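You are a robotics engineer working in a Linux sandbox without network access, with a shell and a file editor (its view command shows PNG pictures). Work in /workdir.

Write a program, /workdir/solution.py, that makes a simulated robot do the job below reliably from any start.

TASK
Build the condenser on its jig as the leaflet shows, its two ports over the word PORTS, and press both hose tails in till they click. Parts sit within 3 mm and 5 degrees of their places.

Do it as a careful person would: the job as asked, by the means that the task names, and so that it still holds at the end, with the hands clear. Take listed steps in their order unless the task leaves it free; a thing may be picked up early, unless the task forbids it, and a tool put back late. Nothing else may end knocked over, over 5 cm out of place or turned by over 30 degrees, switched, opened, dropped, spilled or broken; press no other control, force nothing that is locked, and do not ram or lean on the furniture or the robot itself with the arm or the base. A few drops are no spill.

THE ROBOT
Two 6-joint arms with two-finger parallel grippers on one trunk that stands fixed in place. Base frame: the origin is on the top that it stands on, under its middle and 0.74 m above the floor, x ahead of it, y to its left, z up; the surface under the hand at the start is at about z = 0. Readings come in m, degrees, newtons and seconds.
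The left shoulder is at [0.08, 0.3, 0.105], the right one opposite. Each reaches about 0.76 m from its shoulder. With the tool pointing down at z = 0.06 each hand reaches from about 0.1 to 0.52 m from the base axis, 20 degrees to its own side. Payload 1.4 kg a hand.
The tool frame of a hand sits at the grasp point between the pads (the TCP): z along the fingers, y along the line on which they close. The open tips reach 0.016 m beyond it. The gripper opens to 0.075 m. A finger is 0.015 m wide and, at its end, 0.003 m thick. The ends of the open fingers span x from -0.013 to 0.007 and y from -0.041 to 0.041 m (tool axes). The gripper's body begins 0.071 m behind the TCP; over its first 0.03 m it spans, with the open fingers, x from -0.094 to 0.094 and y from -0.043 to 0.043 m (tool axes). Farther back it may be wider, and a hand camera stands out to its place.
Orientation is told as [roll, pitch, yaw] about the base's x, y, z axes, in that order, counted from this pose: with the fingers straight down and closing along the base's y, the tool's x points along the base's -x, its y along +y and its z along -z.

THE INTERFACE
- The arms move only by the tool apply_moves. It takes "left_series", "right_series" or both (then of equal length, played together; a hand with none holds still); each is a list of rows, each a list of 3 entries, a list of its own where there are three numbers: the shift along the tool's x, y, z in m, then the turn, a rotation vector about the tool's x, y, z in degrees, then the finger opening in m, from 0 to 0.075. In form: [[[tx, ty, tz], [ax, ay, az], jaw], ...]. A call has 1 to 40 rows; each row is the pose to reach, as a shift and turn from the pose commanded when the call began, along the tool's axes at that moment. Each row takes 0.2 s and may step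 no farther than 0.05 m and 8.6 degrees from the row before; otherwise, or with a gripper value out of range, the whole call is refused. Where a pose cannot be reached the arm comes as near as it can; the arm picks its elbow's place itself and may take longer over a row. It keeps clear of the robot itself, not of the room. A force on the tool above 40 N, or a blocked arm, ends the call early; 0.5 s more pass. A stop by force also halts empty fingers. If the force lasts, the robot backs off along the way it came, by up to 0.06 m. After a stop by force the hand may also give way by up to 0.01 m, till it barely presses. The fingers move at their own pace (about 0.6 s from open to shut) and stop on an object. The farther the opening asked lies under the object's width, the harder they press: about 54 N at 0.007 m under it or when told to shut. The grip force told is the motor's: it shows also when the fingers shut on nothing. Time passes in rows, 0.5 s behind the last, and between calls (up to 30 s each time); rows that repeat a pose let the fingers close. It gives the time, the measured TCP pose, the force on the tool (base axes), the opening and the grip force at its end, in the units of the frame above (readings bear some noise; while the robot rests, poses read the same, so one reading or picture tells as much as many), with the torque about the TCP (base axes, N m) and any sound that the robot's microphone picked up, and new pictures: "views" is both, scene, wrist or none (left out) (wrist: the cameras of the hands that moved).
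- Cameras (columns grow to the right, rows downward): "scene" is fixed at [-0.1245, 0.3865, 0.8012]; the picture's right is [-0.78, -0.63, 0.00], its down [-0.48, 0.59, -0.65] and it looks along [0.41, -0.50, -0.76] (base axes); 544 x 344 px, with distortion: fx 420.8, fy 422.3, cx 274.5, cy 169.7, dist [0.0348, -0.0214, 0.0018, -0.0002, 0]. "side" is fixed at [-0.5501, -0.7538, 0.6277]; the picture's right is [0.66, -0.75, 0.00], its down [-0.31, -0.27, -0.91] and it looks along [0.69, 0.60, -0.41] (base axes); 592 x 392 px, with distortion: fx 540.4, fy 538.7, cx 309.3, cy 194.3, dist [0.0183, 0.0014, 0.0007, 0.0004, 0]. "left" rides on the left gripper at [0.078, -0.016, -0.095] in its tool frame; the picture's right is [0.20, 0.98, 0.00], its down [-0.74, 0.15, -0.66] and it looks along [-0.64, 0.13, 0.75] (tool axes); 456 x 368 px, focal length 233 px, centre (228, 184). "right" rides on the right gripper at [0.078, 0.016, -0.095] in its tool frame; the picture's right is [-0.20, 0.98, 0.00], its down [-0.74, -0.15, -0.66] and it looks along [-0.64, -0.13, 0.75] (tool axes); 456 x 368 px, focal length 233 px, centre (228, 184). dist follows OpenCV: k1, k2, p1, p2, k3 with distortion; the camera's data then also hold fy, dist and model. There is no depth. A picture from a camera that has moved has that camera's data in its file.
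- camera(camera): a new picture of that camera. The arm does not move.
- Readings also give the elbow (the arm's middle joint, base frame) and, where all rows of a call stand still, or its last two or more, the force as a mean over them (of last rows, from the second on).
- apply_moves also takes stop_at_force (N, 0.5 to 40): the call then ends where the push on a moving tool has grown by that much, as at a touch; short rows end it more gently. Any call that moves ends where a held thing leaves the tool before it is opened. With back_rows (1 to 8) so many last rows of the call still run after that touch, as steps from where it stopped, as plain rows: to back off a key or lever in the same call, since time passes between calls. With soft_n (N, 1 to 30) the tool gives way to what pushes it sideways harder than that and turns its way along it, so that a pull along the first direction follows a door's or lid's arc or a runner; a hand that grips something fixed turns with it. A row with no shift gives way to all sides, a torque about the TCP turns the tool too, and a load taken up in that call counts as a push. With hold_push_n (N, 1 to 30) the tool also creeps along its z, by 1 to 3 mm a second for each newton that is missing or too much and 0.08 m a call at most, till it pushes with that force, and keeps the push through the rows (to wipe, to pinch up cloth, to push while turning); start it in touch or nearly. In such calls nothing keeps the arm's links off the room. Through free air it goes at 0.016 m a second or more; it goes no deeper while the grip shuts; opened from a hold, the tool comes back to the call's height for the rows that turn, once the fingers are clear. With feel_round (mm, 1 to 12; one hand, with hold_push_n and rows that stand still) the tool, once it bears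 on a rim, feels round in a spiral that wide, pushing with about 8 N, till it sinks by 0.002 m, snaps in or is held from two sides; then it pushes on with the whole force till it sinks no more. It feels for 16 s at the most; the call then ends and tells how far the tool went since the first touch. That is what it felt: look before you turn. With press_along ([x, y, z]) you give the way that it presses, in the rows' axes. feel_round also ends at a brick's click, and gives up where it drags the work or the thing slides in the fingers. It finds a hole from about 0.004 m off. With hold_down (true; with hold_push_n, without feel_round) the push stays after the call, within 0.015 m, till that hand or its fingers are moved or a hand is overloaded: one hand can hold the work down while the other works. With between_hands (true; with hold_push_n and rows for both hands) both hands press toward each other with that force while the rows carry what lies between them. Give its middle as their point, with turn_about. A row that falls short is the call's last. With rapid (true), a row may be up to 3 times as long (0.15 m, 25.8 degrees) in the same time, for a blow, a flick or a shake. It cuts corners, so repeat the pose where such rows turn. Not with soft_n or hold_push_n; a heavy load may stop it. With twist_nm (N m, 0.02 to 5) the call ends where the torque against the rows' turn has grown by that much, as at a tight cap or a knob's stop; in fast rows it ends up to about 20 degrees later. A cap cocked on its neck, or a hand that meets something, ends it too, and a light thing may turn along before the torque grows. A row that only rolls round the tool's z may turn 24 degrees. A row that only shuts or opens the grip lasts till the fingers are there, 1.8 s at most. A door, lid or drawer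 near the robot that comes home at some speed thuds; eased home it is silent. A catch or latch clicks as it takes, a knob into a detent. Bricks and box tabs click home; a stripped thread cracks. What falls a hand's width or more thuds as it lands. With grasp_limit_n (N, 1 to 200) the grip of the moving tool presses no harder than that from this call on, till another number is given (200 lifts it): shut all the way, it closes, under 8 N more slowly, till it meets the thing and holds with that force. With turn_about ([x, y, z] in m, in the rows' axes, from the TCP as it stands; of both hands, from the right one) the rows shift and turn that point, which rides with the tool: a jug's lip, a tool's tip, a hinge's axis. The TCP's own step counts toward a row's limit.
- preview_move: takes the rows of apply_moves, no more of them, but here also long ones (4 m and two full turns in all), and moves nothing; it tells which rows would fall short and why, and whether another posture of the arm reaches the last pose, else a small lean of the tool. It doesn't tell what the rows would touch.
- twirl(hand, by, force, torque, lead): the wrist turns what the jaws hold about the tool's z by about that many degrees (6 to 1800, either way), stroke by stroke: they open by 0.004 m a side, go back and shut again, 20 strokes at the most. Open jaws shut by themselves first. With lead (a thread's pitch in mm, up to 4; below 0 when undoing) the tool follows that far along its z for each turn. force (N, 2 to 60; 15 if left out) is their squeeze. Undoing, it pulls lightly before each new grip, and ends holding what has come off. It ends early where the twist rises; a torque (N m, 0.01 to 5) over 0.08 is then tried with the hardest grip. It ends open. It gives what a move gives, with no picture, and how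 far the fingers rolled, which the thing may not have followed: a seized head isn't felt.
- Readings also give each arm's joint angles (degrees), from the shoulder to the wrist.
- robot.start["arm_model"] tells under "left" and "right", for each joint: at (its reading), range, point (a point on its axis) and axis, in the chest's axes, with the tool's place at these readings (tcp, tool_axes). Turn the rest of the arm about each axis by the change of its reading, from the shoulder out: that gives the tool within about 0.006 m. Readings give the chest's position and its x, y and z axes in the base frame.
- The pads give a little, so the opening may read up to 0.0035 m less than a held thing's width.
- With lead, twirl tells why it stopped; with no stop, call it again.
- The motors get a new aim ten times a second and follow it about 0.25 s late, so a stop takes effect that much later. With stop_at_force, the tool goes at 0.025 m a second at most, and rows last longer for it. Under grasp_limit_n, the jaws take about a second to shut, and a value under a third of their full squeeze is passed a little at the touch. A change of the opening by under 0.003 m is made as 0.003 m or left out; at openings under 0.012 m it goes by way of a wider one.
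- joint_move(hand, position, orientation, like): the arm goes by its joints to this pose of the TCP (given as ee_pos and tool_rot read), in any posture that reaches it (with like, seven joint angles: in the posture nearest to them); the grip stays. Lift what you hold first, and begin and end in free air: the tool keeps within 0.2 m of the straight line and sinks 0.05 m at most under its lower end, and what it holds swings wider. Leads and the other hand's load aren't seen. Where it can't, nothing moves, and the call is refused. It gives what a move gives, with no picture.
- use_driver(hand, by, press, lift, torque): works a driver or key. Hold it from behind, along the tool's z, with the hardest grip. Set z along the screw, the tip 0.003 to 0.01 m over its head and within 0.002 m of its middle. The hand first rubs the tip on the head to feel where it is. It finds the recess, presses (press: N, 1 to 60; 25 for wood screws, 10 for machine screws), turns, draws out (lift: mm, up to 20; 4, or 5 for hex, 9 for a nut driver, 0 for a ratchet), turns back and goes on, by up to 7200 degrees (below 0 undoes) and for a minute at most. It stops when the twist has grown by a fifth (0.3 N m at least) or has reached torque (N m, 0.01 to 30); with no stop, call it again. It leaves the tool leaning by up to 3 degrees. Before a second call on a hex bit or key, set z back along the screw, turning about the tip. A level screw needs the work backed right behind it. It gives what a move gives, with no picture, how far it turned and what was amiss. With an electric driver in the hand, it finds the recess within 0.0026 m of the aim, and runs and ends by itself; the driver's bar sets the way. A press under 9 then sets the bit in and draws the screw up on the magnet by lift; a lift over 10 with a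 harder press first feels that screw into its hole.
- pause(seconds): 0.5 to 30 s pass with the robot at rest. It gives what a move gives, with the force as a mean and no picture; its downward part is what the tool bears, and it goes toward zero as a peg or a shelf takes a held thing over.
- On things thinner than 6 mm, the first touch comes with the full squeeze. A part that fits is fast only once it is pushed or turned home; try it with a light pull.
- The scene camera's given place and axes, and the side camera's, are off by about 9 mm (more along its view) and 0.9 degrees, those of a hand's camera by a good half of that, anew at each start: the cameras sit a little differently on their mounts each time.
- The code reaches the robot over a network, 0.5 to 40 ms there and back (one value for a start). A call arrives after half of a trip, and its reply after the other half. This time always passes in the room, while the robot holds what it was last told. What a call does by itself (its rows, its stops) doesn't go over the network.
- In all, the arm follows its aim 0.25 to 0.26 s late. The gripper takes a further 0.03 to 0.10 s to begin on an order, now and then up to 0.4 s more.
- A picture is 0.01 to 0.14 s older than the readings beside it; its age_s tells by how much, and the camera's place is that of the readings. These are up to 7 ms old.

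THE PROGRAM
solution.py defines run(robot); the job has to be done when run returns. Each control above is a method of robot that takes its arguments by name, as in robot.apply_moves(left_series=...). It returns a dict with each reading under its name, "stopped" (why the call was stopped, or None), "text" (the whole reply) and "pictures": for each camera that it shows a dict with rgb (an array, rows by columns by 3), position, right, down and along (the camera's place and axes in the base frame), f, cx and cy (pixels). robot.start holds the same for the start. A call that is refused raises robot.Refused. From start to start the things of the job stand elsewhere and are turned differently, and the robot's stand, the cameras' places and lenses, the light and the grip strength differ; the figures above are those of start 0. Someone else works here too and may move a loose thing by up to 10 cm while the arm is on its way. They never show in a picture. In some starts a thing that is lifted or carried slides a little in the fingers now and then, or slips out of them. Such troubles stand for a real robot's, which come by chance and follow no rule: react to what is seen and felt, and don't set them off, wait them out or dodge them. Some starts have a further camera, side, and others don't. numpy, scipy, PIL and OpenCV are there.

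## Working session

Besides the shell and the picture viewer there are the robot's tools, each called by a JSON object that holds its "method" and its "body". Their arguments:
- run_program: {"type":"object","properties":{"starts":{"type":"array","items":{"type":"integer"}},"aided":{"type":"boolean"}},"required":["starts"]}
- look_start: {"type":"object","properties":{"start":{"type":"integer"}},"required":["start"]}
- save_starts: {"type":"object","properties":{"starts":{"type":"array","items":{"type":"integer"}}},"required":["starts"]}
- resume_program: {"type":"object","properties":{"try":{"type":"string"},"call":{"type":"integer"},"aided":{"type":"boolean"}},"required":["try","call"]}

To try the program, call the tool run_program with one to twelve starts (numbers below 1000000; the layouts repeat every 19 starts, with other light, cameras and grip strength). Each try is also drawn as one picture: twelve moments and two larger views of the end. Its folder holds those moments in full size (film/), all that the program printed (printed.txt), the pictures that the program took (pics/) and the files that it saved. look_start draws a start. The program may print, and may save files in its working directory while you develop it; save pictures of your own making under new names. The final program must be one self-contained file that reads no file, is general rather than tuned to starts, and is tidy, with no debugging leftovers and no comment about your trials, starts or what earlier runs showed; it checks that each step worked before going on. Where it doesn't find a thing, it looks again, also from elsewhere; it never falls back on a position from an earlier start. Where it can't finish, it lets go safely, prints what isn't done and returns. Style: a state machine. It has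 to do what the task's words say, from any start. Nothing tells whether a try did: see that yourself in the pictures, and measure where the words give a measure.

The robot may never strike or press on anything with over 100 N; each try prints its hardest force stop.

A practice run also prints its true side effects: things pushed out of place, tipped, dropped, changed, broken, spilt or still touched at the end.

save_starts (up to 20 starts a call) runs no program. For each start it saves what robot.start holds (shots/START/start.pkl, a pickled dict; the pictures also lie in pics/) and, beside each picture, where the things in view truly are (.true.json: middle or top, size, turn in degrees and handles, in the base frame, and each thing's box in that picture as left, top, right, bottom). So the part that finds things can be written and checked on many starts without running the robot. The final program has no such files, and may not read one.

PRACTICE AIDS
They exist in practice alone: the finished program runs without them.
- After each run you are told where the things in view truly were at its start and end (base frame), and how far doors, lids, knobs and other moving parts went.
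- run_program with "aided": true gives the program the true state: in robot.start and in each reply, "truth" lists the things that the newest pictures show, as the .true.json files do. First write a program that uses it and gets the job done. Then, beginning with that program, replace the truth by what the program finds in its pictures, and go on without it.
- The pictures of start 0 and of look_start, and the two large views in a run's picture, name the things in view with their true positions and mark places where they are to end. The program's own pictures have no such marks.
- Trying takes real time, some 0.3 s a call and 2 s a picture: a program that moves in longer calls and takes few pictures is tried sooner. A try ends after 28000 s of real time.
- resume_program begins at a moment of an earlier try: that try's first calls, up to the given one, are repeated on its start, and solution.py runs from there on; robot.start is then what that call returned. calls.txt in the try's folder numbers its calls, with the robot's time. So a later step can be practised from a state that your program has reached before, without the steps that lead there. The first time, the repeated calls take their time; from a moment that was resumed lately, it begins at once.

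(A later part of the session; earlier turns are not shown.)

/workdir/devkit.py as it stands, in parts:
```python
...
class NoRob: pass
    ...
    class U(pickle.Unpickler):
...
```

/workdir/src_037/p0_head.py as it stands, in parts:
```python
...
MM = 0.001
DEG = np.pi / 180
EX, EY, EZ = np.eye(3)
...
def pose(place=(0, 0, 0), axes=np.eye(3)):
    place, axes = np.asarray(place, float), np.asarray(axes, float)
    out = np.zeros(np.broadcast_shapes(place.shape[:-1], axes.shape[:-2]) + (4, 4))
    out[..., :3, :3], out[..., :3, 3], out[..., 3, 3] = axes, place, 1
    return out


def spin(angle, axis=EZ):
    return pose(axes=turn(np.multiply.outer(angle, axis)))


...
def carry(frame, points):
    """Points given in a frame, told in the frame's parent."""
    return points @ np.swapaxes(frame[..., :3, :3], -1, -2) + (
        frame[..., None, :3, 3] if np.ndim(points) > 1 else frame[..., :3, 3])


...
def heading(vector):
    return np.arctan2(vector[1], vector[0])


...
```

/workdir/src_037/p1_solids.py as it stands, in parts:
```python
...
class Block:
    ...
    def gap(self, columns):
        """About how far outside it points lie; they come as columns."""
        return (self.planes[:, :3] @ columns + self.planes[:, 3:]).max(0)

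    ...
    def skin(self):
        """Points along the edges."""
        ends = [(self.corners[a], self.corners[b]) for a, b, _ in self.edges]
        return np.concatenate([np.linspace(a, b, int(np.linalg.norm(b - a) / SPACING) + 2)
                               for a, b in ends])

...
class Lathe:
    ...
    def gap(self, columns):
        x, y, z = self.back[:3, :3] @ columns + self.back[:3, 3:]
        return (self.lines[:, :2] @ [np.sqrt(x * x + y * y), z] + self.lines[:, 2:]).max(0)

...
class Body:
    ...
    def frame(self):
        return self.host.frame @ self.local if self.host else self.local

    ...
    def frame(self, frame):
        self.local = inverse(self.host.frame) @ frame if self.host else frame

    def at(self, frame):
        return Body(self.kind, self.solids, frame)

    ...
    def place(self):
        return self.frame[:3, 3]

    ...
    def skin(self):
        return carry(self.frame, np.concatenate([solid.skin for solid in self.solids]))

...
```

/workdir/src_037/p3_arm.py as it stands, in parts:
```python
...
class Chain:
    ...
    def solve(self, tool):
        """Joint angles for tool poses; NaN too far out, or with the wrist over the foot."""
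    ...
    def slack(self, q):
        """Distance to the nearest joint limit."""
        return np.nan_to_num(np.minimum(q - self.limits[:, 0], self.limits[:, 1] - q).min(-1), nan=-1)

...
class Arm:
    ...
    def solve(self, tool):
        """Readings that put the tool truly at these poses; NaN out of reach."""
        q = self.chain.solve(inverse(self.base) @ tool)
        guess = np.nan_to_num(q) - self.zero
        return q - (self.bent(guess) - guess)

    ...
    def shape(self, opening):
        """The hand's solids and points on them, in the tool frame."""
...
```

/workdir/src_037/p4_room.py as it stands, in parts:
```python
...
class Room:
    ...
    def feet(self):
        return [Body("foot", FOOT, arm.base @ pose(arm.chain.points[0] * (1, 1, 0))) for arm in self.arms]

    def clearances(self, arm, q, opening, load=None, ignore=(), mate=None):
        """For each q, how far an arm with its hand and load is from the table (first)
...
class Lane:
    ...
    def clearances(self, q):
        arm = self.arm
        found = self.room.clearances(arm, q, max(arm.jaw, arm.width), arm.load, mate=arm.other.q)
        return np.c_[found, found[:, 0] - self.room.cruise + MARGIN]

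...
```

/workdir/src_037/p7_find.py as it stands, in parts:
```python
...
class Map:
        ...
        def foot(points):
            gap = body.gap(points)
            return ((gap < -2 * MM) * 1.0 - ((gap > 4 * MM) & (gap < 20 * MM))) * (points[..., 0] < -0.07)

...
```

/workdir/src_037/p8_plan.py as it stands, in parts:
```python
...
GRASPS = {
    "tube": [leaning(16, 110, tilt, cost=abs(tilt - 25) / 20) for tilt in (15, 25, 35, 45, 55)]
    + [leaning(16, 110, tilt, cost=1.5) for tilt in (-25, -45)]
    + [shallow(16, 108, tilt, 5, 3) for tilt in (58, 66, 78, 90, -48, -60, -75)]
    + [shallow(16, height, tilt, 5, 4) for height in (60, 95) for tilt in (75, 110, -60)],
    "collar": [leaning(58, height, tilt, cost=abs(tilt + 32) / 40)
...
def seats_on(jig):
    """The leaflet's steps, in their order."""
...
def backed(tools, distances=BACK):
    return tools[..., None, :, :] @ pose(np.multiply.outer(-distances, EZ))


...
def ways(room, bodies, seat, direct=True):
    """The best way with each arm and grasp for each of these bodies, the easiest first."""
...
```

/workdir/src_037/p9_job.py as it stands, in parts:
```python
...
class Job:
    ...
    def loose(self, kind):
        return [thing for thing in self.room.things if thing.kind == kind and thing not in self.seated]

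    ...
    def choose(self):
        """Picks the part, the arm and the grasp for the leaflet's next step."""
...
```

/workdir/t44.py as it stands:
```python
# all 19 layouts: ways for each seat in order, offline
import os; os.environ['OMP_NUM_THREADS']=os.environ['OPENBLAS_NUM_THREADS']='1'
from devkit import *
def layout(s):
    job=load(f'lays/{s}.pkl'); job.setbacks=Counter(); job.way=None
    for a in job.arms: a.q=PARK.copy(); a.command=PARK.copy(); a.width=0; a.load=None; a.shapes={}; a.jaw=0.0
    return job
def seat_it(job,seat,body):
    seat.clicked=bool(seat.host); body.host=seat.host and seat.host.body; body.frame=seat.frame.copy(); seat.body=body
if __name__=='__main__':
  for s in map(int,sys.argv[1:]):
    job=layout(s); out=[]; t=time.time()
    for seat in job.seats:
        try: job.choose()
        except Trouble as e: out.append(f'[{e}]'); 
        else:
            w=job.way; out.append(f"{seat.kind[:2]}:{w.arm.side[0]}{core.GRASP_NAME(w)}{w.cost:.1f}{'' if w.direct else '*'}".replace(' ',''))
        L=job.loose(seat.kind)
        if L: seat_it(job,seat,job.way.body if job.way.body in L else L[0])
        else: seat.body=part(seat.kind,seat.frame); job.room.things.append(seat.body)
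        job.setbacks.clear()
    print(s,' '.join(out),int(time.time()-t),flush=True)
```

```bash
cd /workdir && cat src/p5_view.py src/p6_fit.py | cut -c1-140 | head -290
```

```text
# ---------------------------------------------------------------- pictures

TABLE = np.array(list(itertools.product(np.arange(0.04, 0.5, 0.02), np.arange(-0.55, 0.55, 0.02), [0])))


class View:
    """A hand camera's picture, with how both arms stood when it was taken."""

    def __init__(self, arm, picture):
        self.arm, self.rgb = arm, np.asarray(picture["rgb"])
        self.focal, self.centre = picture["f"], np.array([picture["cx"], picture["cy"]]) - 0.5
        self.q, self.play, self.width = arm.q.copy(), arm.play, arm.width
        self.told_mount = inverse(arm.chain.tool(arm.q)) @ told_pose(picture)
        self.stray = arm.play * np.eye(6)[0]      # of the joints from their calibration
        self.mate = arm.other.q.copy(), arm.other.width
        self.locate()

    def locate(self):
        self.joints = self.arm.bent(self.q) + self.stray
        self.tool = self.arm.base @ self.arm.chain.tool(self.joints)
        self.eye = self.tool @ self.arm.mount

    def twists(self):
        """How the camera shifts and turns with each joint: 6 by 6."""
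        points, axes = self.arm.chain.hinges(self.joints)
        points, axes = carry(self.arm.base, points), axes @ self.arm.base[:3, :3].T
        return np.c_[np.cross(axes, self.eye[:3, 3] - points), axes].T

    def project(self, points):
        """Pixels and depths of points."""
        local = (points - self.eye[:3, 3]) @ self.eye[:3, :3]
        depth = local[..., 2]
        return self.centre + self.focal * local[..., :2] / np.maximum(depth, 1e-3)[..., None], depth

    def rays(self, pixels):
        flat = (pixels - self.centre) / self.focal
        return unit(np.concatenate([flat, np.ones_like(flat[..., :1])], -1)) @ self.eye[:3, :3].T

    def paint(self, mask, corners):
        """Marks the convex hull of points in a mask."""
        pixels, depth = self.project(corners)
        if np.sum(depth > 0.01) > 2:
            pixels = np.clip(pixels[depth > 0.01], -4000, 4000).round().astype(np.int32)
            cv2.fillConvexPoly(mask, cv2.convexHull(pixels), 1)

    def robot(self):
        """Both hands, and spheres that cover the other arm and its camera."""
        mate, (q, width) = self.arm.other, self.mate
        tool = mate.base @ mate.chain.tool(mate.bent(q))
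        centres, radii = mate.balls(q)
        stalk = np.linspace(centres[-1], carry(tool, mate.mount[:3, 3]), 12)
        return ([Body("hand", self.arm.shape(self.width)[0], self.tool), Body("hand", mate.shape(width)[0], tool)],
                np.r_[centres, stalk], np.r_[radii, [0.009] * 11, 0.02])

    def robot_hit(self, rays):
        """How far along each ray the robot is met."""
        hands, centres, radii = self.robot()
        eye = self.eye[:3, 3]
        along = rays @ (centres - eye).T
        chord = along ** 2 - np.sum((centres - eye) ** 2, 1) + radii ** 2
        reach = np.where((chord > 0) & (along > 0), along - np.sqrt(np.abs(chord)), np.inf)
        return np.min([reach.min(1)] + [hand.hit(eye, rays) for hand in hands], axis=0)

    @cached_property
    def hidden(self):
        """Where the robot itself is in the picture."""
        hands, centres, radii = self.robot()
        mask = np.zeros(self.rgb.shape[:2], np.uint8)
        for hand in hands:
            for solid in hand.solids:
                self.paint(mask, carry(hand.frame, solid.corners))
        for centre, radius in zip(centres, radii):
            self.paint(mask, centre + radius * BALL)
        return cv2.dilate(mask, np.ones((5, 5), np.uint8))

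    def covered(self, bodies):
        """Where the robot or one of these bodies is in the picture."""
        mask = np.zeros_like(self.hidden)
        for body in bodies:
            for solid in body.solids:
                self.paint(mask, carry(body.frame, solid.skin))
        return self.hidden | cv2.dilate(mask, np.ones((5, 5), np.uint8))

    def within(self, pixels, depth, border=2):
        corner = np.array(self.rgb.shape[1::-1]) - 1 - border
        return (depth > 0.03) & np.all((pixels >= border) & (pixels <= corner), axis=-1)

    @cached_property
    def colours(self):
        """Three channels: how much brighter (a logarithm), warmer and redder than the table."""
        red, green, blue = cv2.split(cv2.GaussianBlur(self.rgb.astype(np.float32), (0, 0), 0.6))
        total = red + green + blue + 45
        channels = np.dstack([np.log(total), (red - blue) / total, (red - 2 * green + blue) / total])
        pixels, depth = self.project(TABLE)
        column, row = pixels[self.within(pixels, depth)].round().astype(int).T
        table = channels[row, column][self.hidden[row, column] == 0]
        return channels - np.float32(np.percentile(table, 35, axis=0) if len(table) > 20 else (6, 0.03, 0))

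    @cached_property
    def slopes(self):
        """Slopes of the first two channels to the right, then downward."""
        scaled = self.colours[..., :2] * np.array([1, 3], np.float32)
        return np.dstack([cv2.Scharr(scaled, cv2.CV_32F, *way, scale=1 / 32) for way in ((1, 0), (0, 1))])

    @cached_property
    def features(self):
        """Pixels and descriptors of the spots that stand out."""
        grey = cv2.cvtColor(self.rgb, cv2.COLOR_RGB2GRAY)
        free = 1 - cv2.dilate(self.hidden, np.ones((11, 11), np.uint8))
        sift = cv2.SIFT_create(900, 4, contrastThreshold=0.016, enable_precise_upscale=True)
        keys, marks = sift.detectAndCompute(grey, free)
        if len(keys) < 2:
            return np.zeros((0, 2)), np.zeros((0, 128), np.float32)
        return np.array([key.pt for key in keys]), np.sqrt(marks / marks.sum(1, keepdims=True))


# ------------------------------------------------------------- calibration

JOINT_SCATTER = np.array([0.1, 0.07, 0.07, 0.07, 0.07, 0.07]) * DEG
STRAY = 1.6 * JOINT_SCATTER


def matches(a, b, tolerance):
    """Pairs of features that look alike and whose rays meet within so many pixels."""
    (here, marks), (there, others) = a.features, b.features
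    if min(len(here), len(there)) < 10:
        return np.zeros((0, 2), int)
    rays, other_rays = a.rays(here), b.rays(there)
    base = unit(b.eye[:3, 3] - a.eye[:3, 3])
    skew = np.abs(unit(np.cross(base, rays)) @ other_rays.T) * a.focal
    meet = (skew < tolerance) & ((rays @ base)[:, None] > other_rays @ base - tolerance / a.focal)
    unlike = np.where(meet, 2 - 2 * marks @ others.T, 0.55)
    best, second = np.partition(unlike, 1, axis=1)[:, :2].T
    mate = unlike.argmin(1)
    good = np.flatnonzero((best < 0.6 * second) & (best < 0.25) & (unlike.argmin(0)[mate] == np.arange(len(here))))
    pairs = np.c_[good, mate[good]]
    if tolerance > 10:
        if len(pairs) < 10:
            return pairs[:0]
        flat = [(view.features[0][index] - view.centre) / view.focal for view, index in zip((a, b), pairs.T)]
        agree = cv2.findEssentialMat(*flat, np.eye(3), cv2.USAC_MAGSAC, 0.999, 1 / a.focal)[1]
        pairs = pairs[:0] if agree is None or agree.sum() < 10 else pairs[agree.ravel() > 0]
    return pairs if len(pairs) >= 5 else pairs[:0]


def tracks(views, tolerance):
    """Spots of the room that several views show: view, spot and pixel of each sighting."""
    pixels = [view.features[0] for view in views]
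    first = np.cumsum([0] + [len(found) for found in pixels])
    links = [matches(views[a], views[b], tolerance) + first[[a, b]]
             for a, b in itertools.combinations(range(len(views)), 2)]
    links = np.concatenate(links)
    graph = sparse.coo_matrix((np.ones(len(links)), links.T), shape=(first[-1],) * 2)
    spot = connected_components(graph, directed=False)[1]
    seen_in = np.repeat(np.arange(len(views)), np.diff(first))
    sightings = np.bincount(spot)
    witnesses = np.bincount(np.unique(spot * len(views) + seen_in) // len(views))
    keep = ((witnesses >= 3) & (witnesses >= 0.8 * sightings))[spot]
    return seen_in[keep], np.unique(spot[keep], return_inverse=True)[1], np.concatenate(pixels)[keep]


def summed(index, values):
    total = np.zeros((index.max() + 1,) + values.shape[1:])
    np.add.at(total, index, values)
    return total


def adjust(rig):
    """Bundle adjustment of a rig's views on the room's texture.

    Returns how firmly that holds the rig's unknowns."""
    focal, centre, count = rig.views[0].focal, rig.views[0].centre, len(rig.views)
    moved = np.zeros(rig.twists().shape[2])
    for step, tolerance in enumerate([30, 20, 12, 8, 5, 3, 2, 1.5, 1, 1, 2, 1.5, 1] + [0.7] * 6):
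        if step in (0, 10):
            seen_in, spot, pixels = tracks(rig.views, 3 if step else 60)
            if len(spot) < 100:
                raise Trouble("the pictures have too little in common")
        eyes = np.array([view.eye for view in rig.views])[seen_in]
        if step <= 10:
            rays = unit(np.einsum("nij,nj->ni", eyes[:, :3, :3], np.c_[(pixels - centre) / focal, 0 * spot + 1]))
            across = np.eye(3) - rays[:, :, None] * rays[:, None]
            spots = np.linalg.solve(summed(spot, across) + 1e-9 * np.eye(3),
                                    summed(spot, across @ eyes[:, :3, 3:]))[..., 0]
        sight = spots[spot] - eyes[:, :3, 3]
        local = np.einsum("nji,nj->ni", eyes[:, :3, :3], sight)
        depth = np.maximum(local[:, 2:], 0.05)
        miss = centre + focal * local[:, :2] / depth - pixels
        weight = (local[:, 2] > 0.05) / (tolerance ** 2 + np.sum(miss ** 2, 1))
        by_local = focal / depth[..., None] * np.concatenate(
            [np.broadcast_to(np.eye(2), (len(spot), 2, 2)), -(local[:, :2] / depth)[..., None]], 2)
        by_spot = by_local @ np.swapaxes(eyes[:, :3, :3], 1, 2)
        slopes = np.concatenate([-by_spot, np.cross(by_spot, sight[:, None]), by_spot, miss[..., None]], 2)
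        normal = np.swapaxes(slopes, 1, 2) @ slopes * weight[:, None, None]

        # The spots are eliminated, which leaves equations for the cameras alone.
        cameras, ties = np.zeros((count, 6, 10)), np.zeros((len(spots), count, 6, 3))
        np.add.at(cameras, seen_in, normal[:, :6])
        np.add.at(ties, (spot, seen_in), normal[:, :6, 6:9])
        ties, own = ties.reshape(len(spots), -1, 3), summed(spot, normal[:, 6:9])
        loose = np.linalg.inv(own[:, :, 6:9] + 10 * np.eye(3))
        stiffness = block_diag(*cameras[:, :, :6]) - np.tensordot(ties @ loose, ties, ([0, 2], [0, 2]))
        pull = cameras[:, :, 9].ravel() - np.einsum("pij,pj->i", ties @ loose, own[:, :, 9])
        twists = rig.twists().reshape(6 * count, -1)
        stiffness = twists.T @ stiffness @ twists + np.eye(len(moved))
        change = -np.linalg.solve(stiffness, twists.T @ pull + moved)
        spots -= (loose @ (own[:, :, 9] + (twists @ change) @ ties)[..., None])[..., 0]
        rig.move(change)
        moved += change
    return stiffness


class Calibration:
    """Each arm's foot, joint zeros, camera mount and sag, with each view's stray."""

    def __init__(self, arms, views):
        self.arms, self.views = arms, views
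        for arm in arms:
            told = np.array([view.told_mount for view in views if view.arm is arm])
            arm.told_mount = pose(np.median(told[:, :3, 3], axis=0), squared(told[:, :3, :3].mean(0)))
        own = np.r_[[7 * MM] * 3, [0.7 * DEG] * 3, [1.8 * DEG] * 6, [5 * MM] * 3, [0.5 * DEG] * 3,
                    0.25 * JOINT_GIVE + 1e-6]
        spread = np.r_[np.tile(own, len(arms)), np.tile(JOINT_SCATTER, len(views))]
        self.values, self.root = np.zeros(len(spread)), np.diag(spread)      # root of their covariance
        self.plays = np.array([view.play * np.eye(6)[0] for view in views])
        self.move(0 * self.values)
        self.root = self.root @ np.linalg.cholesky(np.linalg.inv(adjust(self)))

    def move(self, step):
        self.values += self.root @ step
        shared, strays = np.split(self.values, [24 * len(self.arms)])
        for arm, (base, zero, mount, give) in zip(self.arms, shared.reshape(-1, 4, 6)):
            foot = pose(arm.chain.points[0])
            arm.base, arm.mount = nudged(foot, base) @ inverse(foot), nudged(arm.told_mount, mount)
            arm.zero, arm.give = zero.copy(), JOINT_GIVE + give
        for view, stray in zip(self.views, self.plays + strays.reshape(-1, 6)):
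            view.stray = stray
            view.locate()

    def twists(self):
        """How each camera shifts and turns with a step."""
        twists = np.zeros((len(self.views), 6, len(self.values)))
        for k, view in enumerate(self.views):
            arm, joints = view.arm, view.twists()
            own, stray = 24 * self.arms.index(arm), 24 * len(self.arms) + 6 * k
            twists[k, :, own:own + 24] = np.c_[about(np.eye(6), view.eye[:3, 3] - arm.chain.points[0]), joints,
                                               freedom(1, 1, view.tool[:3, :3]), joints * arm.chain.weight(view.q)]
            twists[k, :, stray:stray + 6] = joints
        return twists @ self.root


class Strays:
    """Lets the joints of each view stand a little off their calibration."""

    def __init__(self, views, size=1.0):
        self.views, self.spread = views, size * STRAY

    def move(self, step):
        for view, stray in zip(self.views, step.reshape(-1, 6)):
            view.stray = view.stray + self.spread * stray
            view.locate()

    def twists(self):
        return block_diag(*(view.twists() * self.spread for view in self.views)).reshape(len(self.views), 6, -1)


class Steady:
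    """Views that stay as they are."""

    def __init__(self, views):
        self.views = views

    def move(self, step):
        pass

    def twists(self):
        return np.zeros((len(self.views), 6, 0))



# --------------------------------------------------------- fitting outlines

FOUND, SURE = 0.22, 0.33      # scores of a fit


def sampled(image, pixels):
    return cv2.remap(image, pixels.astype(np.float32), None, cv2.INTER_LINEAR, borderMode=cv2.BORDER_REPLICATE)
```

```bash
cd /workdir && cat > t79.py <<'E'
from t44 import *
for s in range(19):
    job=layout(s); T=job.room.things
    g=[]
    for a,b in itertools.combinations([t for t in T if t.kind not in('tube','peg')],2):
        g.append((round(min(a.gap(b.skin()).min(),b.gap(a.skin()).min())/MM),a.kind[:3],b.kind[:3]))
    g.sort()
    d=lambda k:' '.join(f"({t.place[0]:.2f},{t.place[1]:.2f},{heading(t.frame[:3,2 if k=='tail' else 0])/DEG:.0f})" for t in T if t.kind==k)
    print(s,'jig',d('jig'),'bd',d('board'),'lf',d('leaflet'),'ja',d('jacket'),'co',' '.join(f"({t.place[0]:.2f},{t.place[1]:.2f})" for t in T if t.kind in('collar','cone')),'ta',d('tail'),g[:2])
E
python3 t79.py
```

```text
0 jig (0.24,-0.06,178) bd (0.35,0.09,102) lf (0.56,-0.04,-1) ja (0.30,-0.25,-178) co (0.11,-0.10) (0.11,0.10) (0.38,-0.08) ta (0.17,-0.31,145) (0.17,-0.17,-155) [(27, 'boa', 'jig'), (32, 'tai', 'jig')]
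1 jig (0.34,-0.10,-179) bd (0.28,0.09,83) lf (0.65,-0.04,5) ja (0.46,-0.20,-179) co (0.35,-0.24) (0.47,0.26) (0.47,0.15) ta (0.19,-0.35,160) (0.26,-0.16,-149) [(10, 'tai', 'jig'), (21, 'boa', 'jig')]
2 jig (0.33,-0.10,179) bd (0.38,0.19,104) lf (0.60,-0.10,-15) ja (0.36,-0.26,-172) co (0.16,-0.24) (0.24,0.02) (0.20,0.23) ta (0.26,-0.22,-164) (0.34,-0.33,-172) [(28, 'tai', 'jig'), (32, 'col', 'jig')]
3 jig (0.34,-0.16,179) bd (0.45,0.06,107) lf (0.65,-0.19,4) ja (0.41,-0.31,-119) co (0.57,-0.52) (0.33,0.17) (0.18,-0.09) ta (0.23,-0.20,-150) (0.32,-0.42,-169) [(25, 'tai', 'jig'), (27, 'boa', 'col')]
4 jig (0.33,-0.10,-180) bd (0.41,0.19,102) lf (0.64,-0.20,2) ja (0.42,-0.23,-155) co (0.32,-0.45) (0.14,-0.19) (0.45,0.00) ta (0.18,-0.35,179) (0.27,-0.24,173) [(30, 'col', 'jig'), (40, 'jac', 'jig')]
5 jig (0.34,-0.11,179) bd (0.44,0.12,110) lf (0.64,-0.12,4) ja (0.38,-0.30,-142) co (0.18,-0.07) (0.28,0.15) (0.16,0.03) ta (0.27,-0.28,-171) (0.26,-0.21,-157) [(20, 'lea', 'boa'), (26, 'tai', 'jig')]
6 jig (0.35,-0.15,179) bd (0.47,0.10,60) lf (0.67,-0.17,0) ja (0.36,-0.32,-129) co (0.24,-0.24) (0.23,0.19) (0.32,-0.01) ta (0.25,-0.31,-140) (0.27,-0.41,169) [(22, 'con', 'jig'), (26, 'con', 'tai')]
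7 jig (0.34,-0.10,-180) bd (0.47,0.12,91) lf (0.64,-0.24,-1) ja (0.44,-0.30,-136) co (0.17,-0.07) (0.46,0.29) (0.25,0.15) ta (0.20,-0.20,-175) (0.16,-0.25,176) [(28, 'tai', 'tai'), (37, 'boa', 'col')]
8 jig (0.32,-0.10,180) bd (0.35,0.16,126) lf (0.63,-0.16,1) ja (0.36,-0.28,-134) co (0.45,-0.15) (0.44,0.00) (0.19,-0.09) ta (0.20,-0.35,-155) (0.24,-0.23,-160) [(32, 'col', 'jig'), (41, 'tai', 'jig')]
9 jig (0.35,-0.11,179) bd (0.46,0.12,85) lf (0.64,0.01,-8) ja (0.37,-0.29,-133) co (0.44,-0.41) (0.23,0.08) (0.11,0.10) ta (0.28,-0.25,-164) (0.28,-0.38,178) [(39, 'jac', 'tai'), (45, 'lea', 'boa')]
10 jig (0.28,-0.05,180) bd (0.25,0.14,117) lf (0.58,0.06,9) ja (0.43,-0.25,173) co (0.39,-0.12) (0.12,-0.09) (0.32,0.34) ta (0.27,-0.35,-162) (0.19,-0.18,159) [(21, 'boa', 'jig'), (21, 'con', 'jig')]
11 jig (0.34,-0.01,179) bd (0.32,0.25,67) lf (0.65,-0.05,-3) ja (0.36,-0.20,-137) co (0.29,-0.33) (0.19,0.23) (0.46,0.05) ta (0.25,-0.15,-144) (0.20,-0.22,-168) [(27, 'col', 'jig'), (35, 'tai', 'tai')]
12 jig (0.28,-0.05,180) bd (0.41,0.10,115) lf (0.59,-0.05,-0) ja (0.42,-0.24,-162) co (0.29,-0.35) (0.16,0.04) (0.23,0.30) ta (0.09,-0.08,-159) (0.28,-0.17,174) [(16, 'lea', 'boa'), (33, 'tai', 'jig')]
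13 jig (0.29,-0.05,179) bd (0.35,0.19,57) lf (0.55,0.05,-4) ja (0.37,-0.20,-158) co (0.48,-0.28) (0.16,0.24) (0.48,0.35) ta (0.15,-0.21,-159) (0.34,-0.32,-154) [(29, 'lea', 'boa'), (35, 'lea', 'jac')]
14 jig (0.33,-0.10,-179) bd (0.42,0.10,125) lf (0.64,-0.09,4) ja (0.43,-0.21,-132) co (0.17,-0.14) (0.11,-0.04) (0.26,0.08) ta (0.16,-0.33,139) (0.29,-0.22,171) [(21, 'lea', 'boa'), (26, 'jac', 'jig')]
15 jig (0.34,-0.14,-179) bd (0.37,0.08,102) lf (0.61,-0.28,-15) ja (0.38,-0.29,-156) co (0.23,-0.24) (0.54,0.06) (0.19,-0.12) ta (0.16,-0.38,159) (0.30,-0.31,174) [(23, 'jac', 'tai'), (24, 'con', 'jig')]
16 jig (0.33,0.00,-180) bd (0.47,0.15,102) lf (0.65,-0.01,-1) ja (0.40,-0.19,-151) co (0.34,-0.33) (0.36,0.23) (0.19,0.01) ta (0.20,-0.11,-164) (0.30,-0.14,-178) [(25, 'lea', 'boa'), (31, 'boa', 'col')]Traceback (most recent call last):
  File "/workdir/t79.py", line 3, in <module>
    job=layout(s); T=job.room.things
  File "/workdir/t44.py", line 5, in layout
    job=load(f'lays/{s}.pkl'); job.setbacks=Counter(); job.way=None
  File "/workdir/devkit.py", line 23, in load
    return U(open(f,'rb')).load()
             ~~~~^^^^^^^^
FileNotFoundError: [Errno 2] No such file or directory: 'lays/17.pkl'
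```

```bash
cd /workdir && cat > t80.py <<'E'
# random new layouts, offline planning
import os; os.environ['OMP_NUM_THREADS']=os.environ['OPENBLAS_NUM_THREADS']='1'
from t44 import *
def make(seed):
    r=np.random.default_rng(seed); job=layout(seed%17); T=job.room.things; U=r.uniform
    for a in job.arms:
        a.friction=np.full(6,0.9)
    J=np.array([(0.24,-0.05),(0.29,-0.05),(0.34,-0.15),(0.34,-0.1),(0.34,0),(0.29,-0.1),(0.29,0),(0.34,-0.05),(0.29,-0.15),(0.24,-0.1),(0.34,0.05),(0.39,-0.1)])[r.integers(12)]
    placed=[]; fixed=job.room.pole+job.room.feet
    def put(group,xy,head,axis=0,gap=20*MM):
        t=group[0]
        for _ in range(3000):
            p=xy(); h=head()
            M=pose((*p,0))@spin(h*DEG-heading(t.frame[:3,axis]))@pose((-t.place[0],-t.place[1],0))
            new=t.at(M@t.frame)
            if all(min(o.gap(new.skin()).min(),new.gap(o.skin()).min())>gap for o in placed+fixed): break
        else: raise KeyError
        for g in group: g.frame=M@g.frame
        placed.append(t)
    K=lambda *k:[t for kk in k for t in T if t.kind==kk]
    put(K('jig'),lambda:J,lambda:180)
    put(K('leaflet'),lambda:np.minimum(J+(U(.26,.35),U(-.14,.12)),(0.67,1)),lambda:U(-15,10))
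    put(K('board','tube','peg'),lambda:np.minimum(J+(U(-.06,.13),U(.13,.29)),(0.47,1)),lambda:U(57,126))
    put(K('jacket'),lambda:np.minimum(J+(U(0,.14),U(-.2,-.1)),(0.46,1)),lambda:U(173,241))
    for t in K('tail'): put([t],lambda:J+(U(-.19,.05),U(-.3,-.03)),lambda:U(139,220),2,15*MM)
    for t in K('collar'): put([t],lambda:(U(.1,.52),U(-.2,.35)),lambda:U(0,360))
    put(K('cone'),lambda:(U(.16,.55),U(-.5,-.05)),lambda:U(0,360))
    job.seats=seats_on(job.jig)
    return job,J
if __name__=='__main__':
  for s in range(int(sys.argv[1]),int(sys.argv[2])):
    try: job,J=make(s)
    except KeyError: continue
    out=[]; t=time.time()
    for seat in job.seats:
        job.way=None
        try: job.choose()
        except Trouble as e: out.append(f'[NOWAY {seat.kind} '+' '.join(f"({t.place[0]:.2f},{t.place[1]:.2f})" for t in job.loose(seat.kind))+']')
        else:
            w=job.way; out.append(f"{seat.kind[:2]}{w.arm.side[0]}{w.cost:.0f}{'' if w.direct else '*'}")
        L=job.loose(seat.kind)
        if L: seat_it(job,seat,job.way.body if job.way and job.way.body in L else L[0])
        job.setbacks.clear()
    print(s,J,' '.join(out),int(time.time()-t),flush=True)
E
(timeout 560 python3 t80.py 100 140 > /tmp/a.txt 2>&1 &  timeout 560 python3 t80.py 200 240 > /tmp/b.txt 2>&1; wait); cat /tmp/a.txt /tmp/b.txt
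```

```text
100 [ 0.24 -0.1 ] tul0 tur1 tur2 tur4 col5 jar1 tar2* tar2* col4 cor0 26
101 [ 0.34 -0.1 ] tul1 tur1 tur2 tur4 cor4 jar1 tar2 tar5* col3 cor0 22
102 [ 0.29 -0.1 ] tur1 tur1 tur2 tur4 col4 jar1 tar3 tar2 cor4 cor0 24
103 [0.29 0.  ] tul0 tul1 tul3 tul4 cor9 jar1 tar2 [NOWAY tail (0.16,-0.28)] cor2 cor0 17
104 [ 0.29 -0.15] tur0 tur1 tur2 tur4 col4 jar1 tar3 tar3 cor2 cor0 18
105 [ 0.34 -0.1 ] tur0 tur1 tur3 tur4 col5 jar1 tar2* tar4* cor4 cor0 18
106 [0.29 0.  ] tul0 tul1 tul3 tul4 col3 jar1 tar3 tar3 col2 cor0 16
107 [ 0.29 -0.05] tul0 tur1 tur2 tur4 col4 jar1 tal2 tar2* cor3 cor0 17
108 [ 0.24 -0.05] tul0 tur1 tur3 tur4 col3 jar1 tar2* tar2* cor3 col0 18
109 [0.29 0.  ] tul0 tul1 tur3 tul4 col4 jar1 tar3 tar2 col4 cor0 14
110 [ 0.34 -0.05] tul1 tur1 tur3 tul4 cor3 jar1 tar2 tar2 cor4 cor0 14
111 [ 0.29 -0.1 ] tur0 tur1 tur2 tur4 col4 jar1 [NOWAY tail (0.17,-0.24) (0.12,-0.17)] [NOWAY tail (0.12,-0.17)] cor4 cor0 16
112 [ 0.34 -0.15] tur0 tur1 tur2 tur4 cor4 jar1 tar2 [NOWAY tail (0.16,-0.23)] cor4 cor0 15
113 [ 0.34 -0.1 ] tur1 tur2 tur4 tur4 cor3 jar1 tar3 tar2* col4 cor1 18
114 [ 0.29 -0.05] tul0 tur1 tur3 tul4 col3 jar1 tar3 tar2* col2 col1 18
115 [ 0.34 -0.05] tur0 tur1 tur2 tur4 col4 jar1 tar2 [NOWAY tail (0.15,-0.35)] cor2 cor0 21
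116 [ 0.34 -0.15] tur0 tur1 tur2 tur4 cor3 jar1 tar2 tar2 cor2 cor0 14
117 [ 0.29 -0.05] tur0 tur1 tur3 tul4 col3 jar1 tal3 [NOWAY tail (0.20,-0.34)] col3 cor0 13
118 [0.34 0.  ] tul0 tul1 tul3 tul4 col3 jar1 tar2 tar2 col2 cor0 23
119 [ 0.29 -0.1 ] tur0 tur1 tur2 tur4 cor4 jar1 tar2 tar3 col2 cor0 22
120 [ 0.34 -0.1 ] tur1 tur1 tur3 tur4 col4 jar1 tar3 tar3 cor4 cor0 23
121 [ 0.34 -0.1 ] tur1 tur1 tur3 tur4 cor4 jar1 tar3 tar2 cor3 cor0 27
122 [0.34 0.05] tul0 tul1 tul4 tul4 col3 jar1 tar2 tar2 col2 cor0 28
123 [ 0.24 -0.05] tul0 tur1 tur3 tur4 col3 jar1 tal3 tar2* col3 cor1 27
124 [0.34 0.05] tul0 tul1 tur4 tul4 col3 jar1 tar2 tar2* cor2 cor0 32
125 [ 0.29 -0.1 ] tur0 tur1 tur2 tur4 cor3 jar1 tar3 tal3 cor3 cor1 28
200 [ 0.24 -0.05] tul0 tur1 tur2 tur4 col3 jar1 tar3 tar2* cor2 cor0 24
201 [ 0.34 -0.1 ] tur0 tur1 tur3 tur4 col4 jar1 tal2 tar2* col2 cor0 24
202 [ 0.34 -0.15] tur0 tur1 tur2 tur4 col2* jar1 tar2* tar2* cor2 cor0 25
203 [ 0.34 -0.1 ] tur1 tur1 tur3 tur4 cor4 jar1 tar2 tar2* col3 cor0 16
204 [ 0.29 -0.15] tur0 tur1 tur2 tur4 col5 jar1 tar4 tar3 col4 cor0 16
205 [0.29 0.  ] tul0 tul1 tul3 tul4 col4 jar1 tar3 tar2* col5 col0 17
206 [0.29 0.  ] tul0 tul1 tul3 tul4 col3 jar1 tar3 tar2 col2 cor0 21
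207 [ 0.29 -0.05] tul0 tul2 tur3 tur4 cor4 jar1 tar4 tar2* col3 cor0 22
208 [0.34 0.05] tul0 tul1 tul3 tul4 col4 jar1 tar2 tar2 col3 cor0 15
209 [ 0.29 -0.15] tur0 tur1 tur2 tur4 col5 jar1 tar3 tar3 col4 cor0 14
210 [ 0.34 -0.1 ] tur0 tur1 tur2 tur4 col4 jar1 tar3 tar3 col7 cor0 13
211 [ 0.29 -0.05] tul0 tul2 tul3 tul4 col3 jar1 tar2 tar2* col3 cor0 21
212 [ 0.24 -0.05] tul0 tul2 tul3 tul4 col3 jar1 tar4 tar5* cor2 cor0 24
213 [ 0.34 -0.15] tur1 tur1 tur2 tur4 cor9 jar1 tar3 tar4* cor4 col1 23
214 [ 0.24 -0.05] tul0 tur1 tur3 tul4 col4 jar1 tal3 tar2* col2 cor0 20
215 [0.34 0.05] tul0 tul1 tur4 tul4 col3 jal1 tar2 tar2 cor2 col0 13
216 [ 0.39 -0.1 ] tul1 tur2 tur4 tul4 cor4 jar1 tar2 tar2 cor3 cor0 14
217 [ 0.29 -0.15] tur0 tur1 tur2 tur4 col2* jar1 tar2 tar3 cor4 cor0 24
218 [ 0.34 -0.05] tul0 tur1 tur3 tul4 col3 jar1 tal2 tar2 col3 cor0 24
219 [ 0.29 -0.05] tur0 tur1 tur3 tul4 col4 jar1 tar3 tar2* cor2 cor0 27
220 [ 0.24 -0.1 ] tur0 tur1 tur2 tur4 col4 jar1 tar3 tar2* cor4 cor0 27
221 [0.34 0.  ] tul1 tul2 tur3 tul4 cor4 jar1 tar2 tar2 col2 cor2 27
222 [0.34 0.  ] tul0 tul1 tul3 tul4 col4 jar1 tar2 tar3 col4 cor1 27
223 [0.34 0.  ] tul0 tul1 tul3 tul4 cor3 jar1 tal2 tar2* col2 cor0 31
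224 [ 0.24 -0.1 ] tur0 tur1 tur2 tur4 col4 jar1 tar2* tar2* cor4 cor0 28
```

```bash
cd /workdir && cat t75.py; cat > t81.py <<'E'
from t80 import *
def upto(s,kind='tail'):
    job,J=make(s)
    for seat in job.seats:
        if seat.kind==kind: return job,seat
        seat_it(job,seat,job.loose(seat.kind)[0])
if __name__=='__main__':
  for s in map(int,sys.argv[1:]):
    job,seat=upto(s); room=job.room
    for body in job.loose('tail'):
        w=ways(room,[body],seat,direct=False)
        mid=carry(body.frame,12*MM*EZ)
        print(s,'tail mid',mid.round(3),'barb heading',round(heading(body.frame[:3,2])/DEG),'ways',len(w),'gaps',{t.kind:round(t.gap(body.skin()).min()/MM) for t in room.things+room.feet+room.pole if t is not body and t.gap(body.skin()).min()<0.07})
        if w: continue
        for arm in room.arms:
            rows=[]
            for g in GRASPS['tail']:
                tools=body.frame@g.tools
                low=carry(tools,arm.shape(g.opening)[1])[...,2].min(1)
                for k in np.flatnonzero(low>2*MM):
                    q=arm.solve(backed(tools[k])); sl=arm.chain.slack(q)
                    if sl.min()<-0.5: rows.append((-99,g,k,sl/DEG,None)); continue
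                    f=room.clearances(arm,q,g.opening)
                    names=['table','armtable','outreach','lens','self1','self2','footR','footL','walls','pole','pole']+[t.kind for t in room.things]
                    rows.append((min(f.min()/MM,sl.min()/DEG),g,k,sl/DEG,[(names[j],round(f[:,j].min()/MM,1)) for j in np.argsort(f.min(0))[:3]]))
            rows.sort(key=lambda r:-r[0])
            for r in rows[:3]:
                T=body.frame@r[1].tools[r[2]]
                print('    ',arm.side,round(r[0],1),'w',round(r[1].width/MM),'z',T[:3,2].round(2),'x',T[:3,0].round(2),r[3].round(0),r[4])
E
python3 t81.py 103 111 112 115 117
```

```text
from devkit import *
job,name,n=load('runs/'+sys.argv[1]); seat=job.next_seat; room=job.room
body=job.loose(seat.kind)[0]; print(body.place,body.frame[:3,2])
names=['table','armtable','outreach','lens','hand-own','arm-own','footR','footL','walls','pole0','pole1']+[t.kind for t in room.things]
res=[]
for arm in job.arms:
  for g in GRASPS[seat.kind]:
    tools=body.frame@g.tools
    for k,t in enumerate(tools):
        if carry(t,arm.shape(g.opening)[1])[:,2].min()<2*MM: continue
        q=arm.solve(backed(t)); sl=arm.chain.slack(q).min()
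        if not sl>-0.3: continue
        c=room.clearances(arm,q,g.opening).min(0)
        res.append((min(c.min()/MM,sl/DEG),arm.side,round(g.tools[0][2,3]/MM),round(float(np.degrees(np.arctan2(g.tools[0][0,2],-g.tools[0][2,2])))),k,round(sl/DEG,1),names[c.argmin()],round(c.min()/MM,1),np.round(q[0]/DEG)))
for r in sorted(res,key=lambda r:-r[0])[:8]: print(*r[1:])
103 tail mid [ 0.32 -0.21  0.01] barb heading 148 ways 18 gaps {'collar': 65}
103 tail mid [ 0.15 -0.29  0.01] barb heading -146 ways 0 gaps {'foot': 18}
     right -0.4 w 22 z [-0.42 -0.28 -0.87] x [-0.72 -0.48  0.5 ] [20. 14.  8.] [('footR', np.float64(-0.4)), ('self1', np.float64(0.0)), ('table', np.float64(3.3))]
     right -9.5 w 47 z [-0.19  0.28 -0.94] x [-0.52  0.78  0.34] [25. 18. 12.] [('footR', np.float64(-9.5)), ('table', np.float64(2.1)), ('tail', np.float64(12.5))]
     right -12.6 w 22 z [-0.22 -0.14 -0.97] x [-0.8  -0.54  0.26] [25. 19. 13.] [('footR', np.float64(-12.6)), ('self1', np.float64(-11.7)), ('lens', np.float64(-6.4))]
     left -99 w 22 z [ 0.56  0.37 -0.74] x [-0.62 -0.41 -0.67] [-57. -57. -57.] None
     left -99 w 22 z [ 0.48  0.32 -0.82] x [-0.68 -0.45 -0.57] [-57. -57. -57.] None
     left -99 w 22 z [ 0.35  0.23 -0.91] x [-0.75 -0.5  -0.42] [-57. -57. -57.] None
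111 tail mid [ 0.16 -0.24  0.01] barb heading -161 ways 0 gaps {'jig': 60, 'tail': 43, 'foot': 39}
     right 3.1 w 12 z [-0.47 -0.16 -0.87] x [-0.82 -0.28  0.5 ] [20. 14.  8.] [('jig', np.float64(3.1)), ('table', np.float64(3.3)), ('tail', np.float64(6.6))]
     right 0.3 w 22 z [-0.24 -0.08 -0.97] x [-0.91 -0.31  0.26] [26. 20. 14.] [('footR', np.float64(0.3)), ('table', np.float64(3.2)), ('self1', np.float64(10.2))]
     right -0.9 w 22 z [-0.47 -0.16 -0.87] x [-0.82 -0.28  0.5 ] [19. 13.  7.] [('jig', np.float64(-0.9)), ('table', np.float64(3.3)), ('tail', np.float64(11.0))]
     left -99 w 22 z [ 0.63  0.22 -0.74] x [-0.7  -0.24 -0.67] [-57. -57. -57.] None
     left -99 w 22 z [ 0.54  0.19 -0.82] x [-0.77 -0.27 -0.57] [-57. -57. -57.] None
     left -99 w 22 z [ 0.4   0.14 -0.91] x [-0.86 -0.29 -0.42] [-57. -57. -57.] None
111 tail mid [ 0.11 -0.17  0.01] barb heading -179 ways 0 gaps {'collar': 29, 'tail': 51, 'foot': 20}
     right -5.3 w 12 z [-0.26 -0.   -0.97] x [ 0.97  0.02 -0.26] [7. 4. 2.] [('footR', np.float64(-5.3)), ('table', np.float64(2.9)), ('tail', np.float64(6.6))]
     right -5.4 w 47 z [ 0.   -0.17 -0.98] x [ 0.02 -0.98  0.17] [30. 23. 17.] [('footR', np.float64(-5.4)), ('collar', np.float64(-0.1)), ('table', np.float64(2.4))]
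     right -5.6 w 12 z [ 0.  0. -1.] x [-1.   -0.02 -0.  ] [27. 25. 18.] [('footR', np.float64(-5.6)), ('table', np.float64(3.0)), ('tail', np.float64(6.6))]
     left -5.3 w 12 z [-0.26 -0.   -0.97] x [ 0.97  0.02 -0.26] [ 9.  3. -4.] [('footR', np.float64(-5.3)), ('table', np.float64(2.9)), ('tail', np.float64(6.6))]
     left -5.5 w 12 z [ 0.  0. -1.] x [-1.   -0.02 -0.  ] [10.  5. -2.] [('footR', np.float64(-5.5)), ('table', np.float64(3.1)), ('tail', np.float64(6.6))]
     left -5.6 w 12 z [ 0.21  0.   -0.98] x [-0.98 -0.02 -0.21] [11.  5. -1.] [('footR', np.float64(-5.6)), ('table', np.float64(3.0)), ('tail', np.float64(6.7))]
112 tail mid [ 0.15 -0.23  0.01] barb heading -143 ways 0 gaps {'foot': 33}
     right -7.7 w 22 z [-0.21 -0.16 -0.97] x [-0.77 -0.59  0.26] [29. 23. 17.] [('footR', np.float64(-7.7)), ('jacket', np.float64(-5.3)), ('tube', np.float64(-2.3))]
     right -10.3 w 47 z [-0.21  0.27 -0.94] x [-0.57  0.75  0.34] [26. 24. 17.] [('footR', np.float64(-10.3)), ('table', np.float64(2.1)), ('self1', np.float64(3.3))]
     right -10.6 w 12 z [-0.21 -0.16 -0.97] x [-0.77 -0.59  0.26] [29. 22. 16.] [('footR', np.float64(-10.6)), ('lens', np.float64(-6.8)), ('jacket', np.float64(-5.2))]
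     left 3.3 w 12 z [-0.4  -0.3  -0.87] x [-0.69 -0.52  0.5 ] [11. 13. 14.] [('table', np.float64(3.3)), ('footR', np.float64(6.3)), ('tail', np.float64(6.6))]
     left -4.3 w 22 z [-0.4  -0.3  -0.87] x [-0.69 -0.52  0.5 ] [13. 15. 17.] [('jacket', np.float64(-4.3)), ('table', np.float64(3.3)), ('tube', np.float64(4.5))]
     left -99 w 22 z [ 0.53  0.41 -0.74] x [-0.59 -0.45 -0.67] [-57. -57. -57.] None
112 tail mid [ 0.32 -0.42  0.01] barb heading 165 ways 10 gaps {}
115 tail mid [ 0.29 -0.29  0.01] barb heading 172 ways 8 gaps {}
115 tail mid [ 0.14 -0.35  0.01] barb heading -173 ways 0 gaps {'foot': 18}
     right -3.8 w 22 z [-0.5  -0.06 -0.87] x [-0.86 -0.1   0.5 ] [23. 17. 11.] [('self1', np.float64(-3.8)), ('footR', np.float64(1.5)), ('table', np.float64(3.3))]
     right -11.1 w 22 z [-0.26 -0.03 -0.97] x [-0.96 -0.11  0.26] [28. 22. 16.] [('self1', np.float64(-11.1)), ('footR', np.float64(-9.7)), ('lens', np.float64(-7.8))]
     right -12.1 w 47 z [-0.04  0.34 -0.94] x [-0.11  0.93  0.34] [27. 21. 15.] [('footR', np.float64(-12.1)), ('table', np.float64(2.1)), ('tail', np.float64(12.5))]
     left -99 w 22 z [ 0.66  0.08 -0.74] x [-0.74 -0.09 -0.67] [-57. -57. -57.] None
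     left -99 w 22 z [ 0.57  0.07 -0.82] x [-0.81 -0.1  -0.57] [-57. -57. -57.] None
     left -99 w 22 z [ 0.42  0.05 -0.91] x [-0.9  -0.11 -0.42] [-57. -57. -57.] None
117 tail mid [ 0.19 -0.34  0.01] barb heading -163 ways 0 gaps {'cone': 27, 'foot': 63}
     right 0.8 w 47 z [ 0.05 -0.17 -0.98] x [-0.3   0.94 -0.17] [26. 28. 21.] [('cone', np.float64(0.8)), ('table', np.float64(2.3)), ('footR', np.float64(7.6))]
     right -0.4 w 47 z [-0. -0. -1.] x [-0.3   0.95  0.  ] [29. 27. 20.] [('cone', np.float64(-0.4)), ('table', np.float64(3.0)), ('tail', np.float64(12.5))]
     right -0.5 w 47 z [-0.05  0.17 -0.98] x [-0.3   0.94  0.17] [31. 24. 18.] [('cone', np.float64(-0.5)), ('table', np.float64(2.4)), ('tail', np.float64(12.5))]
     left -99 w 22 z [ 0.64  0.2  -0.74] x [-0.71 -0.22 -0.67] [-57. -57. -57.] None
     left -99 w 22 z [ 0.55  0.17 -0.82] x [-0.78 -0.25 -0.57] [-57. -57. -57.] None
     left -99 w 22 z [ 0.4   0.13 -0.91] x [-0.86 -0.27 -0.42] [-57. -57. -57.] None
117 tail mid [ 0.1  -0.14  0.01] barb heading 172 ways 15 gaps {'foot': 47}
```

```bash
cd /workdir && cat > t82.py <<'E'
from t44 import *
rows=[]
for s in range(17):
    job=layout(s); room=job.room; foot=room.feet[0]
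    for t in job.loose('tail'):
        mid=carry(t.frame,12*MM*EZ)
        rows.append((round(foot.gap(t.skin()).min()/MM),s,mid[:2].round(3),(mid[:2]-foot.place[:2]).round(3),round(np.linalg.norm(mid[:2]-foot.place[:2]),3),round(heading(t.frame[:3,2])/DEG),(mid[:2]-job.jig.place[:2]).round(2),{o.kind:round(o.gap(t.skin()).min()/MM) for o in room.things if o is not t and o.gap(t.skin()).min()<0.05}))
for r in sorted(rows,key=lambda r:r[0]): print(*r)
print(job.arms[0].chain.points[0])
E
python3 t82.py
```

```text
12 13 [ 0.13 -0.21] [0.07 0.09] 0.115 -159 [-0.16 -0.16] {}
14 14 [ 0.15 -0.32] [ 0.09 -0.02] 0.092 139 [-0.18 -0.23] {}
22 0 [ 0.16 -0.31] [ 0.1  -0.01] 0.099 145 [-0.08 -0.25] {}
29 0 [ 0.15 -0.17] [0.09 0.13] 0.157 -155 [-0.09 -0.12] {'jig': 40}
29 15 [ 0.15 -0.37] [ 0.09 -0.07] 0.114 159 [-0.19 -0.23] {}
31 7 [ 0.15 -0.25] [0.09 0.05] 0.108 176 [-0.19 -0.15] {'tail': 29}
47 4 [ 0.17 -0.35] [ 0.12 -0.05] 0.126 179 [-0.16 -0.25] {}
50 1 [ 0.18 -0.34] [ 0.12 -0.04] 0.128 160 [-0.17 -0.25] {}
61 10 [ 0.18 -0.18] [0.12 0.13] 0.179 159 [-0.1  -0.13] {'jig': 49}
63 11 [ 0.19 -0.23] [0.12 0.08] 0.148 -168 [-0.15 -0.22] {'tail': 39}
68 8 [ 0.19 -0.35] [ 0.13 -0.05] 0.142 -155 [-0.13 -0.25] {}
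72 7 [ 0.19 -0.2 ] [0.13 0.1 ] 0.17 -175 [-0.15 -0.09] {'tail': 28}
73 16 [ 0.19 -0.12] [0.13 0.19] 0.228 -164 [-0.14 -0.12] {}
100 3 [ 0.22 -0.21] [0.16 0.1 ] 0.187 -150 [-0.12 -0.05] {'jig': 32}
104 8 [ 0.23 -0.23] [0.17 0.07] 0.183 -160 [-0.1  -0.13] {}
105 6 [ 0.24 -0.32] [ 0.18 -0.01] 0.18 -140 [-0.11 -0.16] {'cone': 34, 'tail': 49}
109 12 [ 0.07 -0.08] [0.02 0.23] 0.225 -159 [-0.21 -0.03] {}
116 5 [ 0.26 -0.29] [0.19 0.01] 0.195 -171 [-0.08 -0.18] {'tail': 37}
121 11 [ 0.24 -0.15] [0.18 0.15] 0.235 -144 [-0.1  -0.15] {'tail': 35}
125 5 [ 0.25 -0.22] [0.19 0.08] 0.204 -157 [-0.09 -0.11] {'tail': 40, 'jig': 31}
129 2 [ 0.25 -0.22] [0.19 0.08] 0.208 -164 [-0.08 -0.12] {'jacket': 39, 'cone': 37, 'jig': 37}
130 4 [ 0.26 -0.24] [0.2  0.06] 0.209 173 [-0.08 -0.14] {}
131 10 [ 0.26 -0.35] [ 0.2  -0.05] 0.209 -162 [-0.02 -0.3 ] {}
133 1 [ 0.25 -0.17] [0.19 0.14] 0.236 -149 [-0.1  -0.07] {'jig': 13}
137 9 [ 0.27 -0.26] [0.21 0.05] 0.216 -164 [-0.08 -0.15] {}
140 6 [ 0.26 -0.41] [ 0.2  -0.11] 0.228 169 [-0.09 -0.26] {}
147 9 [ 0.27 -0.39] [ 0.21 -0.08] 0.226 178 [-0.08 -0.28] {}
150 15 [ 0.29 -0.31] [ 0.23 -0.01] 0.229 174 [-0.05 -0.16] {'jacket': 23, 'cone': 37}
151 12 [ 0.27 -0.17] [0.21 0.14] 0.252 174 [-0.01 -0.12] {'jig': 39}
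159 14 [ 0.28 -0.22] [0.22 0.08] 0.237 171 [-0.05 -0.12] {'jig': 48}
171 16 [ 0.29 -0.14] [0.23 0.17] 0.284 -178 [-0.04 -0.14] {'tail': 45}
186 3 [ 0.31 -0.42] [ 0.25 -0.12] 0.274 -169 [-0.03 -0.26] {}
190 13 [ 0.33 -0.33] [ 0.27 -0.03] 0.268 -154 [ 0.03 -0.28] {}
191 2 [ 0.33 -0.33] [ 0.27 -0.03] 0.27 -172 [ 0.   -0.23] {'jacket': 41}
[ 0.06 -0.3   0.06]
```

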